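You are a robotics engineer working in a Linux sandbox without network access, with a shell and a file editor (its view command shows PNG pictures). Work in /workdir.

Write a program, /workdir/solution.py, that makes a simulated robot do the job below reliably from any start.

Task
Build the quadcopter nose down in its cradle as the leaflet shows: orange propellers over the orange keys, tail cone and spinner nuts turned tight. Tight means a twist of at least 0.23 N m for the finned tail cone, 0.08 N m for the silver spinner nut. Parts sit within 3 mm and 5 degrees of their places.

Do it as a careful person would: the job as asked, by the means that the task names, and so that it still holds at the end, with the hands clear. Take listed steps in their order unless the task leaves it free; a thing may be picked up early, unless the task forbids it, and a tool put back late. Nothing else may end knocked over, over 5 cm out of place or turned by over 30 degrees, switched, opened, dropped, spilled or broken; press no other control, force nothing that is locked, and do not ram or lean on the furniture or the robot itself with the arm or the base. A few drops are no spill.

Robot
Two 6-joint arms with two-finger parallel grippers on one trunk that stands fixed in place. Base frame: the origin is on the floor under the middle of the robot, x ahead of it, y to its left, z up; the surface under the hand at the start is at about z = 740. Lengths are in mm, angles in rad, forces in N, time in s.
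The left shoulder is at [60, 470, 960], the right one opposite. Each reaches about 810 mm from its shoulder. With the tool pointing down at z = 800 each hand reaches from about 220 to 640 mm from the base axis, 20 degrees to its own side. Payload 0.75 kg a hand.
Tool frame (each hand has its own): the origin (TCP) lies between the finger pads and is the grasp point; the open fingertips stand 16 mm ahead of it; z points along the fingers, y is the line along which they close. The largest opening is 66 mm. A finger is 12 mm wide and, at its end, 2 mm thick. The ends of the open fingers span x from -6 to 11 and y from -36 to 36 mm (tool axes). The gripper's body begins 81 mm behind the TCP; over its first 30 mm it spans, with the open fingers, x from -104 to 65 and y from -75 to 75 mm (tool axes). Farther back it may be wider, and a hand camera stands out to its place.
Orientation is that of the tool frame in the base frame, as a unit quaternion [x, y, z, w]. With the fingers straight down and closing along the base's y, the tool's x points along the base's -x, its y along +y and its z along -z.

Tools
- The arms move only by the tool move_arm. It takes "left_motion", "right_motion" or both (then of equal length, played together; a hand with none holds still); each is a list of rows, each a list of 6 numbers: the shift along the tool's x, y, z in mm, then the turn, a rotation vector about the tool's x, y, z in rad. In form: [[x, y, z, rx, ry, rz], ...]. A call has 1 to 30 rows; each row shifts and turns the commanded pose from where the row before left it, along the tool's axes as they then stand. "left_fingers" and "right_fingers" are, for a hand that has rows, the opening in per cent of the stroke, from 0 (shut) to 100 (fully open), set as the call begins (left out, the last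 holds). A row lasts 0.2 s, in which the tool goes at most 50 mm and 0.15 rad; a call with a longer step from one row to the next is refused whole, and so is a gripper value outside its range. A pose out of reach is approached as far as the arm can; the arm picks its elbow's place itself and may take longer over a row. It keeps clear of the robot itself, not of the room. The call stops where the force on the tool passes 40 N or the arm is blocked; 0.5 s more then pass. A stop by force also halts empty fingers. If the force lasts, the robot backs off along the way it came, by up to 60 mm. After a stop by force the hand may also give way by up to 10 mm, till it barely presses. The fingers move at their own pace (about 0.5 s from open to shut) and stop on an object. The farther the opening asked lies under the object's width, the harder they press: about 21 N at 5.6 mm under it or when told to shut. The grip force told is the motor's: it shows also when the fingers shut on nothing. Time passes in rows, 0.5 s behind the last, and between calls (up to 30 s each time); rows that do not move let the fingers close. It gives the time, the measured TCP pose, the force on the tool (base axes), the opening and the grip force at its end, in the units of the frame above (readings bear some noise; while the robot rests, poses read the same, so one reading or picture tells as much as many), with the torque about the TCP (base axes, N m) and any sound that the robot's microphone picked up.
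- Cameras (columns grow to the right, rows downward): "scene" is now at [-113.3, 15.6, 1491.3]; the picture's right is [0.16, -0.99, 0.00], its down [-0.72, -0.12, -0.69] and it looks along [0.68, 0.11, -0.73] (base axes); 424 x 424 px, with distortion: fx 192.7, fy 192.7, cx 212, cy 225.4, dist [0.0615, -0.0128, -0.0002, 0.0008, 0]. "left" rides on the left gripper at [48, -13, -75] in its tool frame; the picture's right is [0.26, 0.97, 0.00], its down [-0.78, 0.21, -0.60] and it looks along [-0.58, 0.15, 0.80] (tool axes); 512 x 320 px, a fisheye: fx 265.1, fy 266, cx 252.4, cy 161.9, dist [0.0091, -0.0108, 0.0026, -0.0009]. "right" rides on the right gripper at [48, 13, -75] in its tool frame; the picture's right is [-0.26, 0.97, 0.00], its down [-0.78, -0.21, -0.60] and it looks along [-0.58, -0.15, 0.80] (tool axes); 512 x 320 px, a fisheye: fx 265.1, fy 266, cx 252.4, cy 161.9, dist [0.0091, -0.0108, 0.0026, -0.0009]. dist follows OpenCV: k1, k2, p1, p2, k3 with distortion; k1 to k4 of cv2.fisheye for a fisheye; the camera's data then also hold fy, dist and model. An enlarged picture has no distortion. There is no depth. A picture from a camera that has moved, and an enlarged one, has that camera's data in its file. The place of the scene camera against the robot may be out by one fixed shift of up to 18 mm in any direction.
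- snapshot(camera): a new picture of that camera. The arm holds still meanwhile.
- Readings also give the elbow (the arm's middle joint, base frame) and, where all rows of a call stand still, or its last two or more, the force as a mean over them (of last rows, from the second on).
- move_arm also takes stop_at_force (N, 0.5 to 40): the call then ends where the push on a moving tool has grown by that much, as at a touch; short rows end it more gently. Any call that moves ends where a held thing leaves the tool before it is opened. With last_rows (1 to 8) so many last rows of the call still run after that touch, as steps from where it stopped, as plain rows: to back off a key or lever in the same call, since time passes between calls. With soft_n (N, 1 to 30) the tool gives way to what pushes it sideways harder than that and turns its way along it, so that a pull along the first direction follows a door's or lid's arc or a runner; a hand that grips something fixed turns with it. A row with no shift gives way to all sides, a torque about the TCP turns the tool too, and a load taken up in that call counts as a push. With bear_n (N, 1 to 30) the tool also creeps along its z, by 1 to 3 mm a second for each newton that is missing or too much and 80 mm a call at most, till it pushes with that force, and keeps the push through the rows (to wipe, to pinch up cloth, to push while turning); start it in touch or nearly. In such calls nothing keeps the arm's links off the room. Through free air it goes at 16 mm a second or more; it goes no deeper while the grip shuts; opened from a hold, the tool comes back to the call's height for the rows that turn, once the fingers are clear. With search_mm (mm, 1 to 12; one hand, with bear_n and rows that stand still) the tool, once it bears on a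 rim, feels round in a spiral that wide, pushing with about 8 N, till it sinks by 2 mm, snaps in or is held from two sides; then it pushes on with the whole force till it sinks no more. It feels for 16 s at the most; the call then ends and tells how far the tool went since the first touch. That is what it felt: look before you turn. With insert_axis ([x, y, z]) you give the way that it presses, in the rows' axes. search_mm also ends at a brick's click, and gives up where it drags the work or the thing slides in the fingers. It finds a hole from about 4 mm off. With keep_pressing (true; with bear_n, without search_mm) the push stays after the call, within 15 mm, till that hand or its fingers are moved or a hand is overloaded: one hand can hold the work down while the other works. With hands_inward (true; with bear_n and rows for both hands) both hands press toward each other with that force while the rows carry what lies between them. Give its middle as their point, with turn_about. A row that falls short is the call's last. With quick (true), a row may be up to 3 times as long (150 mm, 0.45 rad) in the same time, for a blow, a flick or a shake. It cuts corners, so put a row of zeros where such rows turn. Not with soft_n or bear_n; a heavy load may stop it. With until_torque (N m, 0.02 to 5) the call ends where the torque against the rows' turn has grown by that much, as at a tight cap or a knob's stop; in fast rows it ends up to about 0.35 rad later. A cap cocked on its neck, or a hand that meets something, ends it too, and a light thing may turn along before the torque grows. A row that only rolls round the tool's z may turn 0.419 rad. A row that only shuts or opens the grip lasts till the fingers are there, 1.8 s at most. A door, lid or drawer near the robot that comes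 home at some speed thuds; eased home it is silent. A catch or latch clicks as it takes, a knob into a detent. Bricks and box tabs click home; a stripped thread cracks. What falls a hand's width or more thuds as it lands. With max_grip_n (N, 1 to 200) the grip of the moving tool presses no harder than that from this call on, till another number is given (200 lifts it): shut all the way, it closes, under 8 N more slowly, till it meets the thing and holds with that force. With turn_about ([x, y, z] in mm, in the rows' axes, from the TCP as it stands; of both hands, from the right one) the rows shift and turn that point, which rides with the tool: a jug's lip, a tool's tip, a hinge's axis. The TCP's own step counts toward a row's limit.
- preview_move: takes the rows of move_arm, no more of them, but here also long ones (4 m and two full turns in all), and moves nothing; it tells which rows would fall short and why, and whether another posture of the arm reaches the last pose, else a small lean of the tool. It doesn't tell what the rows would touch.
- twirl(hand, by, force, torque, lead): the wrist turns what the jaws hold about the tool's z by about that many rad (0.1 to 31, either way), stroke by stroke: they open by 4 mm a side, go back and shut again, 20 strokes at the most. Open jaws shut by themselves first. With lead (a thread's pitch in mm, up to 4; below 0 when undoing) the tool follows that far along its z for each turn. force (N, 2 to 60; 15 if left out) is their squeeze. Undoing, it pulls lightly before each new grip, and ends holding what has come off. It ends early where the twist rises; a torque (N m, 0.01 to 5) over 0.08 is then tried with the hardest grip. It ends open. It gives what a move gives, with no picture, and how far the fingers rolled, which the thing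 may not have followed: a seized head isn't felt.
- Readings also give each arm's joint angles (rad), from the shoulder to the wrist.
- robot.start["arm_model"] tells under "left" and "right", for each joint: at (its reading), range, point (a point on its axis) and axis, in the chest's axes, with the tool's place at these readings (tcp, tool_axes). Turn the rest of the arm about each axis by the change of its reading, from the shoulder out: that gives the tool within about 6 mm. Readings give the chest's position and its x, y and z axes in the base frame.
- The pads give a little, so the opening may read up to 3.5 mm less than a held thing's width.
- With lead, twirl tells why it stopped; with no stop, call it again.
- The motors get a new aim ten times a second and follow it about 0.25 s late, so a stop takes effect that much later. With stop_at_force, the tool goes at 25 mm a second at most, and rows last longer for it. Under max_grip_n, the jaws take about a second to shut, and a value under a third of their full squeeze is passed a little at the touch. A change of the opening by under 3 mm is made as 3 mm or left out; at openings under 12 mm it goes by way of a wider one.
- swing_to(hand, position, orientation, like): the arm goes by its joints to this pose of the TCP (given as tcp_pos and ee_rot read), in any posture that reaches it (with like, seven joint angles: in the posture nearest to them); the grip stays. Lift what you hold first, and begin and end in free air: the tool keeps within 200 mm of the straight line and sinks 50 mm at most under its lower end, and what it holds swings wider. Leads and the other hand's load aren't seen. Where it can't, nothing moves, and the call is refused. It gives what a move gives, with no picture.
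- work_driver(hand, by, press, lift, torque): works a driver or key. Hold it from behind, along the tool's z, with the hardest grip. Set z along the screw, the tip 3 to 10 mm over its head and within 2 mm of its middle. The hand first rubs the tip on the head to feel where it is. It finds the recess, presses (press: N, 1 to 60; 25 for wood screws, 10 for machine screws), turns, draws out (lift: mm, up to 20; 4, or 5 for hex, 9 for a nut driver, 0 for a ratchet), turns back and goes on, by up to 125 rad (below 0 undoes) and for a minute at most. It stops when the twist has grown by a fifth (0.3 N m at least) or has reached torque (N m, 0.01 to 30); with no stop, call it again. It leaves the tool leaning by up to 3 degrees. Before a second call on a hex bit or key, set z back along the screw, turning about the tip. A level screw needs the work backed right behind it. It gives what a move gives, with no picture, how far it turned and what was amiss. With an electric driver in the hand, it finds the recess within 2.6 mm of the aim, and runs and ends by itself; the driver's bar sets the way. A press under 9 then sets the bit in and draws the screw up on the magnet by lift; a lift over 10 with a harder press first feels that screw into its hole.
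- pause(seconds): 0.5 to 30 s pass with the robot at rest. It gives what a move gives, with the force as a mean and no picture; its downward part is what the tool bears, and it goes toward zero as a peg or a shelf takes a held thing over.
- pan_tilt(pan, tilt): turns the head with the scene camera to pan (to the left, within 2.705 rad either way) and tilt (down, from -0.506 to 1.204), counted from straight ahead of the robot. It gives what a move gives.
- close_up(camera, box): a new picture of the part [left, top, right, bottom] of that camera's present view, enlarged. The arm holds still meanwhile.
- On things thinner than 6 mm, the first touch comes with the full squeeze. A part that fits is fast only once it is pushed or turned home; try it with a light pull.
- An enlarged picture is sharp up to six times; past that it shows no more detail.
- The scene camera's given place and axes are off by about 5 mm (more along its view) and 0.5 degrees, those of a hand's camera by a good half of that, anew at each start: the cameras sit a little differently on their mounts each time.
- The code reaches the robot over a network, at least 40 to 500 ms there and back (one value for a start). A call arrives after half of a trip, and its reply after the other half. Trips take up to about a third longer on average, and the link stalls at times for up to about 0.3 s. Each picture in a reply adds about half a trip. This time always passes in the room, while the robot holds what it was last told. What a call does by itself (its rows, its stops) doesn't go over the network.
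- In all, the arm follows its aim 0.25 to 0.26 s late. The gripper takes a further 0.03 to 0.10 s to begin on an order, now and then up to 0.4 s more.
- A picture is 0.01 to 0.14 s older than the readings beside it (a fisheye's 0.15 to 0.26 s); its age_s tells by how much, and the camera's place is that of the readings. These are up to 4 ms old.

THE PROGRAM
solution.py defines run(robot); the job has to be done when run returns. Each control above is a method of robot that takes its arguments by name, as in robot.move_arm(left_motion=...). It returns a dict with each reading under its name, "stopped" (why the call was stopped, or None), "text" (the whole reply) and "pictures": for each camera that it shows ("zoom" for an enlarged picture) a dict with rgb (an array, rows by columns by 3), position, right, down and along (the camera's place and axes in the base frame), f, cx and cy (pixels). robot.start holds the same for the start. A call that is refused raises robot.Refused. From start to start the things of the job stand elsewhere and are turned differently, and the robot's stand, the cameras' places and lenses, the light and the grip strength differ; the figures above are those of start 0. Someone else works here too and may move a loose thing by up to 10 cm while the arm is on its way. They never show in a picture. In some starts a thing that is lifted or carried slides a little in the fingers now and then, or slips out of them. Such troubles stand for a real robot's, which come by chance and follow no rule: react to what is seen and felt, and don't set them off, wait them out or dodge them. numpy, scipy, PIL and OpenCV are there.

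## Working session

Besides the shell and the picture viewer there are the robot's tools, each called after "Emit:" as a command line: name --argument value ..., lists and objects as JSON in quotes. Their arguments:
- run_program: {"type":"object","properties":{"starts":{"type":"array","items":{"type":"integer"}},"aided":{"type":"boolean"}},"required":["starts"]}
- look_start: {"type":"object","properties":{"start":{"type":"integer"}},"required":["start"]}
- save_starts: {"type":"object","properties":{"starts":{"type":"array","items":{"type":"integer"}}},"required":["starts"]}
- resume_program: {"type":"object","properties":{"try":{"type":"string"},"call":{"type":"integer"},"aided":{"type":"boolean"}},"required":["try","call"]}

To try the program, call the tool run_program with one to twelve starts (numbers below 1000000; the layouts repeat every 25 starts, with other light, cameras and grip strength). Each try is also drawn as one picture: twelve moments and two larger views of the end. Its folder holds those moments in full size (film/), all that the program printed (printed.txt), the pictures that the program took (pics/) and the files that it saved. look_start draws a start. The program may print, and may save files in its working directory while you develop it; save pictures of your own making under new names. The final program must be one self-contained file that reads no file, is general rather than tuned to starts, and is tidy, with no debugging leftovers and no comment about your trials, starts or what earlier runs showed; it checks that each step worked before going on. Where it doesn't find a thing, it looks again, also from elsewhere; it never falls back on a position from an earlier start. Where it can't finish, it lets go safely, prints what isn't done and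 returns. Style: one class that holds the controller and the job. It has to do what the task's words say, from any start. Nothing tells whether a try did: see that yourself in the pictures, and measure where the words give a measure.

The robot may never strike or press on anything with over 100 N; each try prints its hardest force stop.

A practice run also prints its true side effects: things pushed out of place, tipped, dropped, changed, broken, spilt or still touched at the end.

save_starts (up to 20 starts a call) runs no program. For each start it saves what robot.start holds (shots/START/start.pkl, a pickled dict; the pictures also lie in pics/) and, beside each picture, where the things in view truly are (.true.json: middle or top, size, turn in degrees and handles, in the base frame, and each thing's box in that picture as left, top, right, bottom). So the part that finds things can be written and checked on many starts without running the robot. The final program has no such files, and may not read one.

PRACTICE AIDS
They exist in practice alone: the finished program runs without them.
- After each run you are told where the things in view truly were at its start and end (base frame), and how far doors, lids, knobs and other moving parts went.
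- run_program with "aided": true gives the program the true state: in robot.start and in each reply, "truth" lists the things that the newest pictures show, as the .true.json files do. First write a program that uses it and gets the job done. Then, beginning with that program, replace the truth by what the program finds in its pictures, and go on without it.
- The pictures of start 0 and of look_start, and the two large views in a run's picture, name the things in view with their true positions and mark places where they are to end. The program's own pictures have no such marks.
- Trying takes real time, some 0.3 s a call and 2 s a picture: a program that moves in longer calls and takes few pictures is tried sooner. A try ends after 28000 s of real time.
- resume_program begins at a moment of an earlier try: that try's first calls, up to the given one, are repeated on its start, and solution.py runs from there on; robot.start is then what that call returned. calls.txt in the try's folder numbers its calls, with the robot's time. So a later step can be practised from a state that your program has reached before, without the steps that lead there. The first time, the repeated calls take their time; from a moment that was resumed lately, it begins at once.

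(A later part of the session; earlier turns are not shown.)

```bash
cd /workdir; cat src/f_see.py src/f_zfind.py
```

```text
    # ---- seeing

    def bodies(self, arm, q=None, opening=None):
        """The (shape, pose) of the arm's fingers, palm, forearm and upper arm."""
        T, points, axes = chain(arm.hand, self.joints(arm) if q is None else q)
        return [(fingers_shape(round(max(arm.opening if opening is None else opening, 0))), T),
                (shape_of(palm_model, SIDE[arm.hand]), T),
                (shape_of(link_model, 290, 38), aim(points[2], points[3] - points[2], axes[1])),
                (shape_of(link_model, 330, 50), aim(points[1], points[2] - points[1], axes[1]))]

    def screens(self, camera, but=()):
        """The (shape, pose in the base frame, margin) of all that may hide something from the camera."""
        screens = [(thing.shape, self.where(thing), 0.3) for thing in self.things if thing not in but]
        screens.append((shape_of(stand_model), np.eye(4), 3.0))
        for arm in (arm for arm in self.arms if arm not in but):
            fingers, *rest = self.bodies(arm)
            screens += [(*fingers, 1.2)] + [(*body, 3.0) for body in rest if camera is not arm.camera]
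        return screens

    def close_up(self, camera, corner, side):
        corner = np.clip(corner, 0, np.subtract(camera.lens["rgb"].shape[1::-1], side)).astype(int)
        reply = self.robot.close_up(camera=camera.name, box=[*corner.tolist(), *(corner + side).tolist()])
        picture = make_picture(reply["pictures"]["zoom"])
        if camera.parent is not None:
            camera.parent.read = picture.told @ inv(camera.parent.mount)
        return picture

    def enlarge(self, camera, points, border=6):
        """An enlarged picture that holds the points, or None where they are out of view."""
        lens = camera.lens
        size = np.array(lens["rgb"].shape[1::-1])
        pixels = lens_pixels(lens, apply(inv(self.where(camera)), points))
        low, high = np.maximum(pixels.min(0) - border, 0), np.minimum(pixels.max(0) + border, size)
        if (high - low).min() < 2 * border:
            return None
        side = int(np.clip((high - low).max(), size[0] / 6, size[1]))
        return self.close_up(camera, (low + high - side) / 2, side)

    def visible(self, camera, points, but=()):
        """Which of the points the camera can see."""
        C, lens = self.where(camera), camera.lens
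        pixels = lens_pixels(lens, apply(inv(C), points))
        seen = ((pixels > 0) & (pixels < lens["rgb"].shape[1::-1])).all(1)
        for shape, T, _ in self.screens(camera, but):
            seen[seen] = ~hidden(apply(inv(T), points[seen]), apply(inv(T), C[:3, 3]), shape, -0.3)
        return seen

    def look(self, camera, *things, slack=None, least=0.45):
        """Fits each of the things to a new picture of it; the first may have moved by `slack`.

        Tells whether the first was found, or gives None if it could not be in view."""
        found = []
        for thing in things:
            points, fit = apply(self.where(thing), landmarks(thing.shape)), None
            points = points[self.visible(camera, points, [thing])]
            if len(points) >= 12:
                reach = 2.5 * np.sqrt(np.linalg.eigvalsh(self.doubt(camera, thing, thing.shape.middle))[-1]) + 2
                reach += 0 if slack is None else min(np.sqrt(np.trace(slack[:3, :3])), 12)
                picture = self.enlarge(camera, (points[:, None] + reach * np.r_[np.eye(3), -np.eye(3)]).reshape(-1, 3))
                fit = picture and self.measure(picture, camera, thing, slack, least)
            found.append(fit)
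            slack = None
        return found[0]

    def measure(self, picture, camera, thing, slack, least):
        """Fits one thing to the picture and takes the result in. It also tries whether the thing has moved."""
        expected, J = self.relation(camera, thing)
        cov, noise = J @ self.P @ J.T, fit_noise(picture, thing.shape, expected)
        to_camera = inv(self.where(camera))
        screens = [(shape, to_camera @ T, margin) for shape, T, margin in self.screens(camera, [thing])]
        fit = best_fit(picture, thing.shape, expected, cov + noise, screens, self.rng)
        if fit is None or fit.count < 25:
            return None
        if fit.quality < 0.8 and slack is not None:
            moved = best_fit(picture, thing.shape, expected, cov + noise + slack, screens, self.rng)
            if moved and moved.quality > fit.quality + 0.06 and moved.count > 0.6 * fit.count:
                fit = moved
        self.seen(picture, camera, thing, expected, fit)
        if fit.quality < least:
            return False
        off = gap(expected, fit.pose)
        fit.surprise = off @ np.linalg.solve(cov + noise, off)
        if fit.surprise > 25:
            self.loosen(thing, 4 * np.outer(off, off) + (0 if slack is None else slack))
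        self.take_fit(camera, thing, fit.pose, fit, noise)
        return fit

    def take_fit(self, camera, thing, T, fit, noise):
        soften = np.linalg.inv(np.eye(6) + fit.information @ noise)
        self.absorb(camera, thing, T, soften @ fit.information, soften @ fit.pull)

    def seen(self, *details):   # DEV
        pass   # DEV

    def viewpoints(self, arm, spot, targets, distance, count=2000):
        """Clear postures from which the camera looks at the spot: their costs, their eyes, and the least share that is
        in view of the targets, which are things or sets of points."""
        rays = unit(self.rng.normal(size=(count, 3)) * (1, 1, 0.8))
        rays[:, 2] = -np.abs(rays[:, 2])
        ranges = distance * np.exp(self.rng.uniform(-0.2, 0.9, count))
        right = unit(np.cross(unit(spot - shoulder(arm.hand)) + 0.6 * self.rng.normal(size=(count, 3)) + Z, rays))
        eyes = spot - rays * ranges[:, None]
        cameras = pose(np.stack([right, np.cross(rays, right), rays], 2) @ rx(self.rng.uniform(-0.38, -0.15, count)), eyes)
        q = inverse(arm.hand, cameras @ inv(arm.mount))
        cost = self.strain(arm, q) + 2 * np.abs(np.log(ranges / distance)) + 0.35 * np.abs(q - self.joints(arm)).max(1)
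        i = np.argsort(cost + self.rng.uniform(0, 1, count))[:min(np.isfinite(cost).sum(), 160)]
        margin = self.margin(arm) + 5
        i = i[self.clearance(arm, q[i], self.obstacles(arm), margin, STROKE) >= margin]
        shares = []
        for target in targets:
            points, but = target, [arm]
            if isinstance(target, SimpleNamespace):
                points, but = apply(self.where(target), landmarks(target.shape)), [arm, target]
                points = points[np.argsort(np.linalg.norm(points - spot, axis=1))[:60:3]]
            local = apply(inv(cameras[i]), points).reshape(-1, 3)
            pixels = lens_pixels(arm.camera.lens, local)
            seen = ((pixels > 0) & (pixels < arm.camera.lens["rgb"].shape[1::-1])).all(1)
            seen &= ~hidden(apply(arm.mount, local), arm.mount[:3, 3], fingers_shape(round(STROKE)), 2.0)
            sources, sinks = np.tile(points, (len(i), 1)), np.repeat(eyes[i], len(points), 0)
            for shape, T, _ in self.screens(arm.camera, but):
                seen &= ~hidden(apply(inv(T), sources), apply(inv(T), sinks), shape, -0.3)
            shares.append(seen.reshape(len(i), len(points)).mean(1))
        return q[i], cost[i], eyes[i], np.min(shares, axis=0)

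    def watch(self, arms, spot, targets, distance, unlike=(), dip=0.55):
        """Brings a camera to see the targets at the spot, along a ray unlike the given ones. Gives its arm, or None."""
        choices = []
        for arm in arms:
            q, cost, eyes, shares = self.viewpoints(arm, spot, targets, distance)
            rays = unit(spot - eyes)
            cost += 1.5 * np.abs(rays[:, 2] + dip) - 2.5 * np.log(shares + 0.01)
            for ray in unlike:
                cost += 3 * (rays @ ray) ** 4
            choices += [(cost[i], arm, q[i]) for i in np.argsort(cost)[:3] if shares[i] > 0.2]
        for _, arm, q in sorted(choices, key=lambda choice: choice[0]):
            if self.travel(arm, q, STROKE):
                return arm
        return None

    def inspect(self, thing, arms, base=None, within=1.0, point=None, slack=None, views=4):
        """Looks at the thing from ever new sides, till a point of it is known that well, on its own or against
        `base`, and a view has borne out those before. Tells whether it was found."""
        point = thing.shape.middle if point is None else point
        things, rays, found = [thing] + [base] * (base in self.things), [], 0
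        for _ in range(views):
            spot = apply(self.where(thing), point)
            arm = self.watch(arms, spot, things, 105 + min(thing.shape.radius, 70), rays)
            if arm is None:
                break
            rays.append(unit(spot - self.where(arm.camera)[:3, 3]))
            fit = self.look(arm.camera, *things, slack=slack)
            found += bool(fit)
            if (fit and fit.surprise < 14 and fit.quality > 0.6
                    and np.linalg.eigvalsh(self.doubt(base or arm, thing, point))[-1] < within ** 2):
                break
        return found > 0


    # ---- finding

    def missing(self, kind):
        return STOCK[kind][0] - len(self.named(kind))

    def lying(self):
        """The parts that wait on the table."""
        return [thing for thing in self.things if thing.kind in PARTS and thing.parent is None and not thing.fitted]

    def middle(self, thing):
        return apply(self.where(thing), thing.shape.middle)

    def ground(self, spots):
        """The spots (x, y), at the height of the table or of the plate that lies there."""
        spots = np.c_[spots[:, :2], np.full(len(spots), TABLE)]
        for thing in self.things:
            if thing.kind in ("tray", "rack", "cradle"):
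                plate, local = thing.shape.hulls[0], apply(inv(self.where(thing)), spots)
                spots[(np.abs(local[:, :2]) < plate.high[:2]).all(1), 2] = TABLE + plate.high[2]
        return spots

    def overview(self, camera, low, high, zoom):
        """A top view of the table between two corners (x, y)."""
        lens, size = camera.lens, np.array(camera.lens["rgb"].shape[1::-1])
        points = np.linspace(np.linspace(low, (low[0], high[1]), 9), np.linspace((high[0], low[1]), high, 9), 9)
        points = apply(inv(self.where(camera)), np.c_[points.reshape(-1, 2), np.full(81, TABLE)])
        pixels = lens_pixels(lens, points).clip(0, size)
        side = int(np.clip(size[0] * lens["f"] / (zoom * np.median(points[:, 2])), size[0] / 5, size[1]))
        starts = [np.linspace(a, b - side, int(np.ceil((b - a) / (0.94 * side)))) for a, b in zip(pixels.min(0), pixels.max(0) + 1)]
        tiles = [self.close_up(camera, corner, side) for corner in itertools.product(*starts)]
        return top_view(tiles, self.where(camera), low, high, zoom)

    def candidates(self, picture, kind):
        """The poses at which the kind matches the top view's unexplained edges best."""
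        part, shape, (count, tint, share) = KINDS[kind], shape_of(*KINDS[kind].model), STOCK[kind]
        radius = shape.radius * picture.zoom
        level, window = int(np.clip(np.log2(radius / 5), 1, 3 + (radius > 100))), (int(1.5 * radius) + 4,) * 2
        spots = self.ground(table_spots(0.75 * 2 ** level / picture.zoom))
        for place in (place for name, place in self.duds if name == kind):
            spots = spots[np.linalg.norm(spots[:, :2] - place[:2], axis=1) > 15]
        likely = ((cv2.blur(sum(ridges(picture)), window) > 0.3 / radius) & picture.covered
                  & (cv2.blur(picture.tints[tint], window) > share / 7))
        found = []
        for down, rise in itertools.product(part.rests, (0, 12) if "propeller" in kind else (0,)):
            rest = shift(0, 0, rise) @ resting(kind, down)
            middles = project(picture, apply(inv(picture.told), spots + apply(rest, shape.middle)))
            i = np.flatnonzero(((middles > 0) & (middles < picture.size - 1)).all(1))
            scores, poses = sweep(picture, shape, rest, len(part.turns) if tuple(down[:2]) == (0, 0) else 1,
                                  spots[i[likely[tuple(middles[i].astype(int).T[::-1])]]], level, getattr(part, "swivel", 4))
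            for _ in range((self.missing(kind) + 5) * bool(len(scores))):
                best = poses[scores.argmax()]
                found.append((scores.max(), best))
                apart = np.linalg.norm(apply(poses, shape.middle) - apply(best, shape.middle), axis=1)
                apart += shape.radius * np.linalg.norm(poses[:, :3, 2] - best[:3, 2], axis=1)
                scores[apart < np.clip(shape.radius / 3, 9, 25)] = 0
        found.sort(key=lambda item: -item[0])
        return [T for score, T in found[:3 * count + 3] if score > max(0.12, 0.5 * found[0][0])]

    def try_pose(self, picture, kind, T, screens):
        """Fits the kind near a pose at which it rests; a part may also lean on something."""
        shape, best = shape_of(*KINDS[kind].model), None
        A, reach = adjoint(inv(T) @ pose(p=apply(T, shape.middle))), np.clip(shape.radius / 12, 2, 8)
        for rise, lean in ((1, 1), (6, 12)) if kind in PARTS else ((12, 0.5),):
            cov = A @ spread((reach, reach, rise), (lean, lean, 400 / (shape.radius + 10))) @ A.T
            fit = best_fit(picture, shape, inv(picture.told) @ T, cov, screens, self.rng)
            if fit and (best is None or fit.quality > best.quality + 0.04):
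                best = fit
                fit.rest, fit.prior = T, A @ spread((50, 50, 6) if kind in PARTS else (50, 50, 0.8),
                                                    (8, 8, 40) if kind in PARTS else (0.15, 0.15, 40)) @ A.T
        return best

    @staticmethod
    def rate(picture, kind, fit, screens):
        """How surely the kind is there: by its edges that nothing else explains, its tint, and plain surroundings."""
        shape, (_, tint, share) = shape_of(*KINDS[kind].model), STOCK[kind]
        edges, inside = visible_edges(picture, shape, fit.pose, screens), silhouette(picture, shape, fit.pose)
        if len(edges.index) < 12 or not inside.any():
            return 0
        fits = match_peaks(*edge_peaks(picture, edges, 3), np.zeros(len(edges.index)), 1.2)[1]
        fresh = ~picture.known[tuple(edges.pixels.round().astype(int).T[::-1])]
        shown = len(fits) / len(visible_edges(picture, shape, fit.pose, border=-1e4).index)
        around = picture.smooth[grown(inside, 11 * picture.zoom) & ~grown(inside, 3 * picture.zoom) & ~picture.known]
        plain = 1 if shape.radius > 20 or not len(around) else np.mean(
            np.linalg.norm(around - np.median(around, 0), axis=1) < 0.14 * np.median(around[:, 0]))
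        fit.details = (fits.mean(), (fits * fresh).mean(), shown, picture.tints[tint][inside > 0].mean(), plain)  # DEV
        return ((fits * (0.3 + 0.7 * fresh)).mean() * min(1.3 * shown, 1) ** 0.5 * min(plain + 0.15, 1)
                * min(picture.tints[tint][inside > 0].mean() / share, 1) ** 0.5)

    def scan(self, camera, low, high, zoom):
        """Adds those of the missing things that the camera sees between two corners (x, y) of the table."""
        picture = self.overview(camera, low, high, zoom)
        turn = inv(self.where(camera)) @ picture.told
        screens = [(shape, inv(picture.told) @ T, margin) for shape, T, margin in self.screens(camera)]
        for shape, T, _ in screens:
            explain(picture, shape, T)
        for kind in STOCK if camera is self.scene else PARTS:
            count = 0
            while self.missing(kind) not in (0, count):
                count = self.missing(kind)
                fits = list(filter(None, (self.try_pose(picture, kind, T, screens) for T in self.candidates(picture, kind))))
                while fits and self.missing(kind):
                    rates = [self.rate(picture, kind, fit, screens) for fit in fits]
                    fit = fits.pop(np.argmax(rates))
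                    self.rated(picture, kind, fit, max(rates), sorted(rates)[:-1])  # DEV
                    if max(rates) < (0.3 if kind == "leaflet" else 0.48 if count == self.missing(kind) else 0.62):
                        break
                    thing = self.add_thing(kind, fit.rest, fit.prior)
                    self.take_fit(camera, thing, turn @ fit.pose, fit, fit_noise(picture, thing.shape, fit.pose))
                    screens.append((thing.shape, fit.pose, 0.3))
                    explain(picture, thing.shape, fit.pose)
                    fit.taken = True  # DEV
        self.scanned(picture)  # DEV

    def rated(self, *details):   # DEV
        pass   # DEV

    def scanned(self, *details):   # DEV
        pass   # DEV

    def scan_table(self):
        for arm in self.arms:
            self.park(arm)
        self.scan(self.scene, (200, -720), (1200, 720), 1)

    def scan_round(self, arm, spot, reach):
        self.scan(arm.camera, spot[:2] - reach, spot[:2] + reach, 2 if reach > 80 else 3)

    def nearest_arm(self, spot):
        return min(self.arms, key=lambda arm: np.linalg.norm(spot - shoulder(arm.hand)))

    def view(self, spot, targets, distance, unlike=(), dip=0.55):
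        """Brings a hand's camera to see the targets, with the other arm out of the way. Gives its arm, or None."""
        first = self.nearest_arm(spot)
        for arm in (first, self.other(first)):
            if self.other(arm).held is None and np.linalg.norm(self.where(self.other(arm))[:3, 3] - spot) < 380:
                self.park(self.other(arm))
            if arm.held is None and self.watch([arm], spot, targets, distance, unlike, dip):
                return arm
        return None

    def make_sure(self, thing):
        """Looks at a part from near by, and at the doubtful ones round it. A part that does not fit is sought anew."""
        spot, rays = self.middle(thing), []
        for _ in range(2):
            arm = self.view(spot, [thing], 130 + min(thing.shape.radius, 70), rays, 0.75)
            if arm is None:
                break
            rays.append(unit(spot - self.where(arm.camera)[:3, 3]))
            for each in sorted(self.lying(), key=lambda each: np.linalg.norm(self.middle(each) - spot)):
                if not each.sure and np.linalg.norm(self.middle(each) - self.where(arm.camera)[:3, 3]) < 300 or each is thing:
                    fit = self.look(arm.camera, each, slack=spread(3, 8), least=0.58)
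                    each.sure = bool(fit) and fit.quality > 0.66 and fit.count > 70
            if thing.sure:
                return
            thing.doubts = getattr(thing, "doubts", 0) + 1
            self.things.remove(thing)
            for reach in (25 + 1.5 * thing.shape.radius, 130 + thing.shape.radius):
                count = len(self.things)
                self.scan_round(arm, spot, reach)
                for anew in (each for each in self.things[count:] if each.kind == thing.kind):
                    anew.doubts, anew.sure = thing.doubts, thing.doubts > 3
                    return
            self.things.append(thing)
        self.things.remove(thing)
        self.duds.append((thing.kind, spot))

    def take_stock(self, hint=None):
        """Makes sure of all parts, and looks for missing ones: first near the hint and where the scene camera is blind."""
        spots = self.ground(table_spots(20)) + 8 * Z
        spots = spots[cdist(spots, [shoulder(hand) for hand in HANDS]).min(1) < 790]
        for thing in self.things:
            spots = spots[distances(thing.shape, apply(inv(self.where(thing)), spots), 5) > 3.5 * (thing.kind == "leaflet")]
        odds = (1.1 - self.visible(self.scene, spots)) * np.exp(-(np.linalg.norm(spots - self.middle(self.cradle), axis=1) / 450) ** 2)
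        if hint is not None:
            odds += np.exp(-(np.linalg.norm(spots[:, :2] - hint[:2], axis=1) / 110) ** 2)
        for _ in range(16):
            while doubtful := [thing for thing in self.lying() if not thing.sure]:
                self.make_sure(max(doubtful, key=lambda thing: self.middle(thing)[1]))
            if not any(map(self.missing, PARTS)):
                return
            near = cdist(spots, spots) < 100
            best = (near @ odds).argmax()
            targets = self.rng.choice(spots, 25, p=near[best] * odds / (near[best] @ odds))
            arm = self.view(targets.mean(0), [targets], 250, dip=0.92)
            odds[near[best]] *= 0.6
            if arm:
                self.scan_round(arm, spots[best], 170)
                odds[self.visible(arm.camera, spots) & (np.abs(spots - spots[best]) < 140).all(1)] *= 0.1
        raise Setback("no " + ", no ".join(filter(self.missing, PARTS)) + " is found")

    def calibrate(self, arm):
        """Learns the errors of the arm's readings from views of the cradle."""
        rays, found = [], 0
        for _ in range(12):
            spot = self.middle(self.cradle)
            if self.watch([arm], spot, [self.cradle], 200 if found else 300, rays[-3:]):
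                rays.append(unit(spot - self.where(arm.camera)[:3, 3]))
                found += bool(self.look(arm.camera, self.cradle, least=0.6))
            if found == 5:
                return self.park(arm)
        raise Setback(f"the {arm.hand} camera does not see the cradle")

    def turn_head(self):
        """Points the scene camera a little elsewhere."""
        before = told_pose(self.scene.lens)
        self.call("pan_tilt", pan=self.rng.uniform(-0.2, 0.2), tilt=self.rng.uniform(0.75, 0.95))
        self.scene.lens = self.robot.snapshot(camera="scene")["pictures"]["scene"]
        self.scene.pose = self.scene.pose @ inv(before) @ told_pose(self.scene.lens)
        self.loosen(self.scene, spread(4, 0.4))

    def get_ready(self):
        for arm in self.arms:
            self.anchor(arm, lost=True)
        self.scan_table()
        for _ in range(3):
            if any(self.missing(kind) for kind in STOCK if kind not in PARTS):
                self.turn_head()
                self.scan_table()
        if self.missing("cradle"):
            raise Setback("the cradle is not found")
        self.cradle = self.named("cradle")[0]
        for arm in self.arms:
            self.calibrate(arm)
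        self.take_stock()
        for thing in self.lying():
            if "propeller" in thing.kind and thing.pose[2, 3] > TABLE + 12:
                self.add_thing("post", pose(p=thing.pose[:3, 3]), spread(1, 0.1))
```

```bash
cd /workdir; cat src/g_move.py src/h_plan.py
```

```text
    # ---- moving

    def call(self, name, **arguments):
        reply = getattr(self.robot, name)(**arguments)
        self.take_readings(reply)
        return reply

    def anchor(self, arm, lost=False):
        """Makes the commanded pose a known one, where the arm stands."""
        q = inverse(arm.hand, arm.read)
        q = q - SAG * weight_torques(arm.hand, q)
        T = forward(arm.hand, q)
        try:
            self.call("swing_to", hand=arm.hand, position=T[:3, 3].tolist(),
                      orientation=Rotation.from_matrix(T[:3, :3]).as_quat().tolist(), like=np.insert(q, 2, 0).tolist())
        except self.robot.Refused:
            T = T if lost else arm.command
        arm.command = T

    def send(self, arm, aims, opening=None, **options):
        """Takes the commanded pose through these poses, one to a row."""
        rows = []
        for T in aims:
            for left in range(int(stride(gap(arm.command, T)) / 46) + 1, 0, -1):
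                rows.append(gap(arm.command, T) / left)
                arm.command = arm.command @ step(rows[-1])
        if opening is not None:
            options[arm.hand + "_fingers"] = float(np.clip(100 * opening / STROKE, 0, 100))
        for first in range(0, len(rows), 30):
            motion = {arm.hand + "_motion": np.round(rows[first:first + 30], 9).tolist()}
            reply = self.call("move_arm", **motion, **options)
            if reply["stopped"]:
                self.anchor(arm, lost=True)
                raise Setback(f"the {arm.hand} arm was stopped: {reply['stopped']}")
        return reply

    def follow(self, arm, path, opening=None, free=True, **options):
        """Moves through true joint angles, one to a row, and aims beyond them by the joints' sag and friction.

        In free air it learns how far each joint's aim has to lead, either way, from the miss that shows at the tool."""
        path = np.array(path)
        ways = np.clip(np.diff(path, axis=0, prepend=[self.joints(arm)]) / 0.0006, -1, 1)
        shares = np.stack([1 - ways, 1 + ways], 1) / 2
        read = path - self.error_slopes(arm, path) @ arm.errors
        aims = read - SAG * weight_torques(arm.hand, read) + (shares * arm.leads).sum(1)
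        reply = self.send(arm, forward(arm.hand, aims), opening, **options)
        J = jacobian(arm.hand, path[-1], self.where(arm)[:3, 3]) * np.repeat((1, 200), 3)[:, None]
        miss = np.linalg.solve(J.T @ J + 40 ** 2 * np.eye(6), J.T @ J @ (path[-1] - self.joints(arm)))
        if free and np.abs(miss).max() > 0.02:
            self.anchor(arm)
        elif free:
            arm.leads += miss * (0.1 + 0.25 * shares[-1] * np.abs(ways[-1]))
            half = np.clip((arm.leads[1] - arm.leads[0]) / 2, 0.5 * FRICTION, 1.6 * FRICTION)
            arm.leads = arm.leads.mean(0) + [-half, half]
        return reply

    def nudge(self, arm, by, rows=2):
        """Shifts the aim by a vector of the base frame; rows that do not turn keep the tool best on its line."""
        self.send(arm, [pose(p=by * k / rows) @ arm.command for k in range(1, rows + 1)])

    def set_fingers(self, arm, opening, **options):
        return self.call("move_arm", **{arm.hand + "_motion": [[0] * 6],
                                        arm.hand + "_fingers": float(np.clip(100 * opening / STROKE, 0, 100))}, **options)

    def strain(self, arm, q):
        """A cost for postures near the joints' limits; beyond them it is infinite."""
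        read = q - arm.errors[:6]
        spare = np.minimum(read - LOWEST, HIGHEST - read)
        cost = (np.clip(1 - spare / 0.3, 0, 1) ** 2).sum(-1) + 0.15 * np.abs(q[..., 3]) + 0.08 * np.abs(q[..., 5])
        return np.where(spare.min(-1) > 0, cost, np.inf)

    def obstacles(self, arm, but=(), other_arm=True, ghosts=()):
        bodies = [(thing.shape, self.where(thing)) for thing in self.things
                  if thing is not arm.held and thing not in but] + list(ghosts)
        return gather(bodies + [(shape_of(stand_model), np.eye(4))] + (self.bodies(self.other(arm)) if other_arm else []))

    def margin(self, arm):
        """The clearance for free moves, which is wider while the arm's errors are little known."""
        J = self.slopes(arm)[:3]
        return 14 + 2.5 * np.sqrt(np.linalg.eigvalsh(J @ self.P @ J.T)[-1])

    def clearance(self, arm, q, obstacles, enough, opening, load=None, floor=TABLE):
        """How far the gripper, the forearm and the load (shape, pose in the hand) stay from table and obstacles."""
        T, points, axes = chain(arm.hand, q)
        forearm = pose(np.stack([axes[:, 1], np.cross(SIDE[arm.hand] * axes[:, 3], axes[:, 1]),
                                 SIDE[arm.hand] * axes[:, 3]], 2), points[:, 2])
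        bodies = [(fingers_shape(round(max(opening, 0))), T), (shape_of(palm_model, SIDE[arm.hand]), T),
                  (shape_of(link_model, 290, 38), forearm)] + ([(load[0], T @ load[1])] if load else [])
        bracket = apply(inv(forearm) @ T, (-88, 0, -135))
        out = np.where((bracket[:, 2] < 290) & (np.hypot(bracket[:, 0], bracket[:, 1]) < 80), -1.0, enough)
        for shape, poses in bodies:
            out = np.minimum(out, (poses[:, 2, :3] @ shape.corners.T).min(1) + poses[:, 2, 3] - floor)
        for shape, poses in bodies:
            out[out > 0] = np.minimum(out[out > 0], room(shape, poses[out > 0], obstacles, enough))
        return out

    @staticmethod
    def load(arm):
        return arm.held and (arm.held.shape, arm.held.pose)

    def route(self, arm, goal, opening):
        """A clear path of joint angles to the goal, by a road map whose roads are checked as they are needed."""
        obstacles, margin = self.obstacles(arm), self.margin(arm)
        clear = functools.partial(self.clearance, arm, obstacles=obstacles, enough=margin, opening=opening,
                                  load=self.load(arm))
        ends = np.array([self.joints(arm), goal])
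        end_poses, end_room = forward(arm.hand, ends), clear(ends)

        def road(a, b):
            q = np.linspace(a, b, 3 + int(np.abs(b - a) @ (600, 600, 450, 200, 200, 110) / 14))
            away = cdist(forward(arm.hand, q)[:, :3, 3], end_poses[:, :3, 3])
            needed = np.minimum(margin, (np.minimum(end_room, margin) - 1.5 + 0.08 * away).min(1))
            return np.isfinite(self.strain(arm, q[1:-1] * 0.98 + 0.01 * (LOWEST + HIGHEST))).all() and all(
                (clear(q[first::4]) >= needed[first::4]).all() for first in (2, 0, 1, 3))

        if road(*ends):
            return ends
        raised = [shift(0, 0, up) @ T @ shift(0, 0, -back) for T in end_poses
                  for up, back in itertools.product((0, 40, 90, 160, 240), (0, 50, 110))]
        raised += [shift(*aside, up) @ T for T in end_poses for up, far in ((0, 45), (10, 100), (170, 100))
                   for aside in circle(far, 0, 8)[:, :2]]
        between = ends[0] + self.rng.uniform(0, 1, (50, 1)) * (ends[1] - ends[0])
        stops = np.vstack([inverse(arm.hand, np.array(raised)),
                           between + self.rng.normal(size=(50, 6)) * 0.3 - (0, 0.35, 0.15, 0, 0, 0)])
        stops = stops[np.isfinite(self.strain(arm, stops))]
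        stops = np.vstack([ends, stops[clear(stops) >= min(margin, end_room.min() + 5)]])
        lengths, checked = cdist(stops * (3, 3, 2, 1, 1, 0.7), stops * (3, 3, 2, 1, 1, 0.7)) ** 1.1 + 0.25, set()
        for _ in range(120):
            before, way = dijkstra(lengths, indices=1, return_predecessors=True)[1], [0]
            while way[-1] > 1 or len(way) == 1:
                way.append(before[way[-1]])
            if way[-1] < 0:
                return None
            for a, b in zip(way, way[1:]):
                if (a, b) not in checked and not road(stops[a], stops[b]):
                    lengths[a, b] = lengths[b, a] = 0
                    break
                checked.add((a, b))
            else:
                return stops[way]
        return None

    def travel(self, arm, goal, opening=None):
        """Goes to a posture through free air, gently at the ends and corners. Tells whether there was a way."""
        corners = self.route(arm, goal, max(arm.opening, opening or 0))
        if corners is None:
            return False
        path = []
        for a, b in zip(corners, corners[1:]):
            poses = forward(arm.hand, np.linspace(a, b, 9))
            length = max(sum(stride(gap(A, B)) for A, B in zip(poses, poses[1:])), 230 * np.abs(b - a).max())
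            path.extend(a + (b - a) * eased(length / 38)[:, None])
        self.follow(arm, path, opening)
        return True

    def slide(self, arm, T, speed=8.0, **options):
        """Takes the tool straight to a pose, by so many mm a row."""
        start = self.where(arm)
        v = gap(start, T)
        shares = np.linspace(0, 1, 2 + int(stride(v) / speed))[1:]
        path = inverse(arm.hand, np.array([start @ step(v * share) for share in shares]) @ inv(arm.pose))
        if (path - arm.errors[:6] < LOWEST - 0.13).any() or (path - arm.errors[:6] > HIGHEST + 0.08).any():
            raise Setback(f"the {arm.hand} arm does not reach")
        return self.follow(arm, path, **options)

    def settle(self, arm, T, point, within, tries=6):
        """Corrects the tool's pose till a point that rides with it stands, seen from above, where T puts it.

        Shoulder and elbow move in jerks, so small corrections are left to the other joints."""
        for left in range(tries, -1, -1):
            q, now = self.joints(arm), self.where(arm)
            miss = np.r_[apply(T, point) - apply(now, point), rlog(T[:3, :3] @ now[:3, :3].T)]
            if np.hypot(*miss[:2]) < within and abs(miss[2]) < 1.2 + within and np.linalg.norm(miss[3:]) < 0.022:
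                return True
            weights = 1 / np.array([0.1, 0.1, 0.6, 0.008, 0.008, 0.008])
            J, best = jacobian(arm.hand, q, apply(now, point)) * weights[:, None], np.inf
            for moving in ([0, 3, 4, 5], [0, 1, 3, 4, 5], [0, 2, 3, 4, 5], [0, 1, 2, 3, 4, 5]):
                turn = np.linalg.solve(J[:, moving].T @ J[:, moving] + 1e4 * np.eye(len(moving)), J[:, moving].T @ (miss * weights))
                cost = np.sum((J[:, moving] @ turn - miss * weights) ** 2) + 2.5 * len(moving)
                if cost < best:
                    best, change = cost, np.eye(6)[:, moving] @ turn
            if left:
                self.follow(arm, [q + change])
        return False

    def park(self, arm):
        rest = inverse(arm.hand, aim((270, -430 * SIDE[arm.hand], 1120), (0.25, 0, -1), -X))
        if np.abs(self.joints(arm) - rest).max() > 0.15 and not self.travel(arm, rest):
            raise Setback(f"the {arm.hand} arm finds no way to its rest")

    # ---- planning grasps

    @staticmethod
    def pivoting(kind, grasps, poses):
        """A cost for the torque about the closing line that the part's weight has at these poses of it."""
        lever = np.cross(grasps[..., :3, 1], KINDS[kind].weight - apply(grasps, (PAD_X, 0, 10)))
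        return np.abs((lever * poses[..., 2, :3]).sum(-1)) / 25

    def hold_costs(self, arm, thing, T, grasps, widths, rise, obstacles, enough=7):
        """What it costs to close or open these grasps on the part at T, to back off and to lift it by `rise`."""
        tools = T @ grasps
        stations = inverse(arm.hand, np.array([tools, tools @ shift(0, 0, -20), tools @ shift(0, 0, -45),
                                               shift(0, 0, rise) @ tools]))
        strains = self.strain(arm, stations)
        cost = 0.6 * strains[0] + 0.4 * strains.max(0) + self.pivoting(thing.kind, grasps, T) + 0.6 * (1 + tools[:, 2, 2])
        cost[np.abs(stations - stations[0]).max((0, 2)) > 1.2] = np.inf
        for width, (q, needed) in itertools.product(np.unique(widths), zip(stations, (0.5, 3, 6, 4))):
            i = np.flatnonzero(np.isfinite(cost) & (widths == width))
            if len(i):
                spare = self.clearance(arm, q[i], obstacles, enough, min(width + SPARE, STROKE))
                cost[i] += np.where(spare > needed, 1.5 * (1 - spare / enough) ** 2, np.inf)
        return cost

    def options(self, arm, thing, poses, rise=LIFT, ghosts=()):
        """The costs (poses, turns, grasps of a sector) of holding the part at each of the poses."""
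        grasps = grasps_of(thing.kind)
        each = np.broadcast_arrays(poses[:, None, None], grasps.poses, grasps.widths[:, None, None])
        T, G, widths = (a.reshape(-1, 4, 4) for a in each)
        costs = self.hold_costs(arm, thing, T, G, widths[:, 0, 0], rise, self.obstacles(arm, [thing], False, ghosts))
        return costs.reshape(each[0].shape[:3])

    def pick_costs(self, thing, ghosts=()):
        """The costs (arms, turns, grasps of a sector) of picking the part up."""
        return np.array([self.options(arm, thing, self.where(thing)[None], ghosts=ghosts)[0]
                         for arm in self.arms]) + grasps_of(thing.kind).costs

    def seat_costs(self, thing, seat):
        """The costs (arms, grasps of a sector) of fitting the part."""
        part = KINDS[thing.kind]
        poses = self.seat_pose(seat, part.drop) @ pose(rz(np.arange(part.spins // len(part.turns)) * 2 * np.pi / part.spins))
        costs = np.array([self.options(arm, thing, poses, part.stroke - part.drop + part.hover).min((0, 1))
                          for arm in self.arms])
        return np.where(grasps_of(thing.kind).costs < LOOSE, costs, np.inf)

    def free_places(self, thing, count):
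        """Poses in which the part would rest on the table or the tray, apart from all else and mostly between the arms."""
        spots = np.c_[self.rng.uniform(245, 560, 1500), self.rng.normal(0, 190, 1500), np.full(1500, TABLE)]
        reach, tray = np.linalg.norm(thing.shape.corners - thing.shape.middle, axis=1).max(), self.named("tray")[0]
        inside = (TRAY[:2] - np.abs(apply(inv(self.where(tray)), spots)[:, :2])).min(1)
        spots[inside > 0, 2] += TRAY[2]
        around = self.obstacles(self.arms[0], [thing, self.arms[1].held], False)[:, 0]
        around = around[around[:, 2] > TABLE + TRAY[2] + 1]
        apart = cdist(spots[:, :2], around[:, :2]).min(1)
        spots = spots[(np.abs(inside) > reach + 6) & (apart > reach + 22) & (np.abs(spots[:, 1]) < 480)][:count]
        return (pose(rz(self.rng.uniform(0, 2 * np.pi, len(spots))), spots) @ resting(thing.kind, KINDS[thing.kind].rests[0]))

    def relay(self, thing, final, ghosts=()):
        """Places to put the part down in between, what the rest of the way costs from each, and what it costs from
        each grasp of each arm, given the `final` costs of these."""
        grasps = grasps_of(thing.kind)
        places = self.free_places(thing, np.clip(20000 // grasps.poses[..., 0, 0].size, 25, 150))
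        holds = np.array([self.options(arm, thing, places, ghosts=ghosts).min(1) for arm in self.arms])
        costs = np.inf
        for _ in range(2):
            onward = (holds + (np.minimum(final, costs) + grasps.costs)[:, None]).min((0, 2), initial=np.inf) + 2
            costs = (holds + onward[:, None]).min(1, initial=np.inf)
        return SimpleNamespace(places=places, onward=onward, costs=costs)

    def best_place(self, arm, relay):
        """The cost and the pose of the best of the relay's places for the part, as the hand holds it."""
        thing = arm.held
        poses = (relay.places[:, None] @ KINDS[thing.kind].turns).reshape(-1, 4, 4)
        costs = self.hold_costs(arm, thing, poses, inv(thing.pose), np.full(len(poses), round(arm.grip_width)), LIFT,
                                self.obstacles(arm, other_arm=False)) + np.repeat(relay.onward, len(KINDS[thing.kind].turns))
        return (costs.min(), poses[costs.argmin()]) if len(poses) else (np.inf, None)

    def exchange(self, giver, thing, first, width, costs):
        """The best handover from the grasp `first` to a grasp of the other hand, given those grasps' costs.

        Gives its cost, the two arms' postures, and the new grasp's turn and number."""
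        taker, grasps = self.other(giver), grasps_of(thing.kind)
        best = SimpleNamespace(cost=np.inf)
        turns, numbers = np.indices(grasps.poses.shape[:2]).reshape(2, -1)
        cost = costs[numbers] + grasps.costs[numbers] + 1.5 * (1 + grasps.poses[turns, numbers, :3, 2] @ first[:3, 2])
        i = np.argsort(cost + self.rng.uniform(0, 0.7, len(cost)))[:min(np.isfinite(cost).sum(), 250)]
        hand = gather([(shape, first @ shift(0, 0, -back)) for back in (0, 25)
                       for shape in (fingers_shape(round(width)), fingers_shape(round(min(width + SPARE, STROKE))),
                                     shape_of(palm_model, SIDE[giver.hand]))])
        for back, w in itertools.product((0, 25), np.unique(grasps.widths)):
            j = i[grasps.widths[numbers[i]] == w]
            poses = grasps.poses[turns[j], numbers[j]] @ shift(0, 0, -back)
            spare = np.min([room(fingers_shape(round(opening)), poses, hand, 12) for opening in (w, min(w + SPARE, STROKE))]
                           + [room(shape_of(palm_model, SIDE[taker.hand]), poses, hand, 22) - 10], axis=0)
            cost[j] += np.where(spare > 4.5, (1 - spare / 12) ** 2, np.inf)
        i = i[np.argsort(cost[i])[:min(np.isfinite(cost[i]).sum(), 30)]]
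        if not len(i):
            return best
        places = pose(Rotation.random(2500, self.rng).as_matrix(),
                      self.rng.uniform((300, -130, 1000), (480, 130, 1130), (2500, 3))) @ pose(p=-thing.shape.middle)

        def costs_at(arm, grasp):
            q = inverse(arm.hand, np.array([places @ grasp, places @ grasp @ shift(0, 0, -45)]))
            return q[0], np.where(np.abs(q[0] - q[1]).max(-1) < 0.7,
                                  self.strain(arm, q).max(0) + self.pivoting(thing.kind, grasp, places), np.inf)

        q1, cost1 = costs_at(giver, first)
        places, q1, cost1 = (a[np.isfinite(cost1)] for a in (places, q1, cost1))
        q2, cost2 = map(np.array, zip(*(costs_at(taker, grasps.poses[turns[k], numbers[k]]) for k in i)))
        total = cost[i, None] + cost1 + cost2
        for k, p in zip(*np.unravel_index(np.argsort(total, axis=None)[:min(np.isfinite(total).sum(), 15)], total.shape)):
            around = self.obstacles(giver, [thing], other_arm=False)
            if (self.clearance(giver, q1[p][None], around, 25, STROKE, (thing.shape, inv(first))) >= 25
                    and self.clearance(taker, q2[k, p][None], around, 25, STROKE) >= 25
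                    and self.clearance(taker, q2[k, p][None], gather(self.bodies(giver, q1[p])[2:]), 20, STROKE) >= 20
                    and self.clearance(giver, q1[p][None], gather(self.bodies(taker, q2[k, p])[2:]), 20, STROKE) >= 20):
                return SimpleNamespace(cost=total[k, p], posture=q1[p], turn=turns[i[k]], number=numbers[i[k]])
        return best
```

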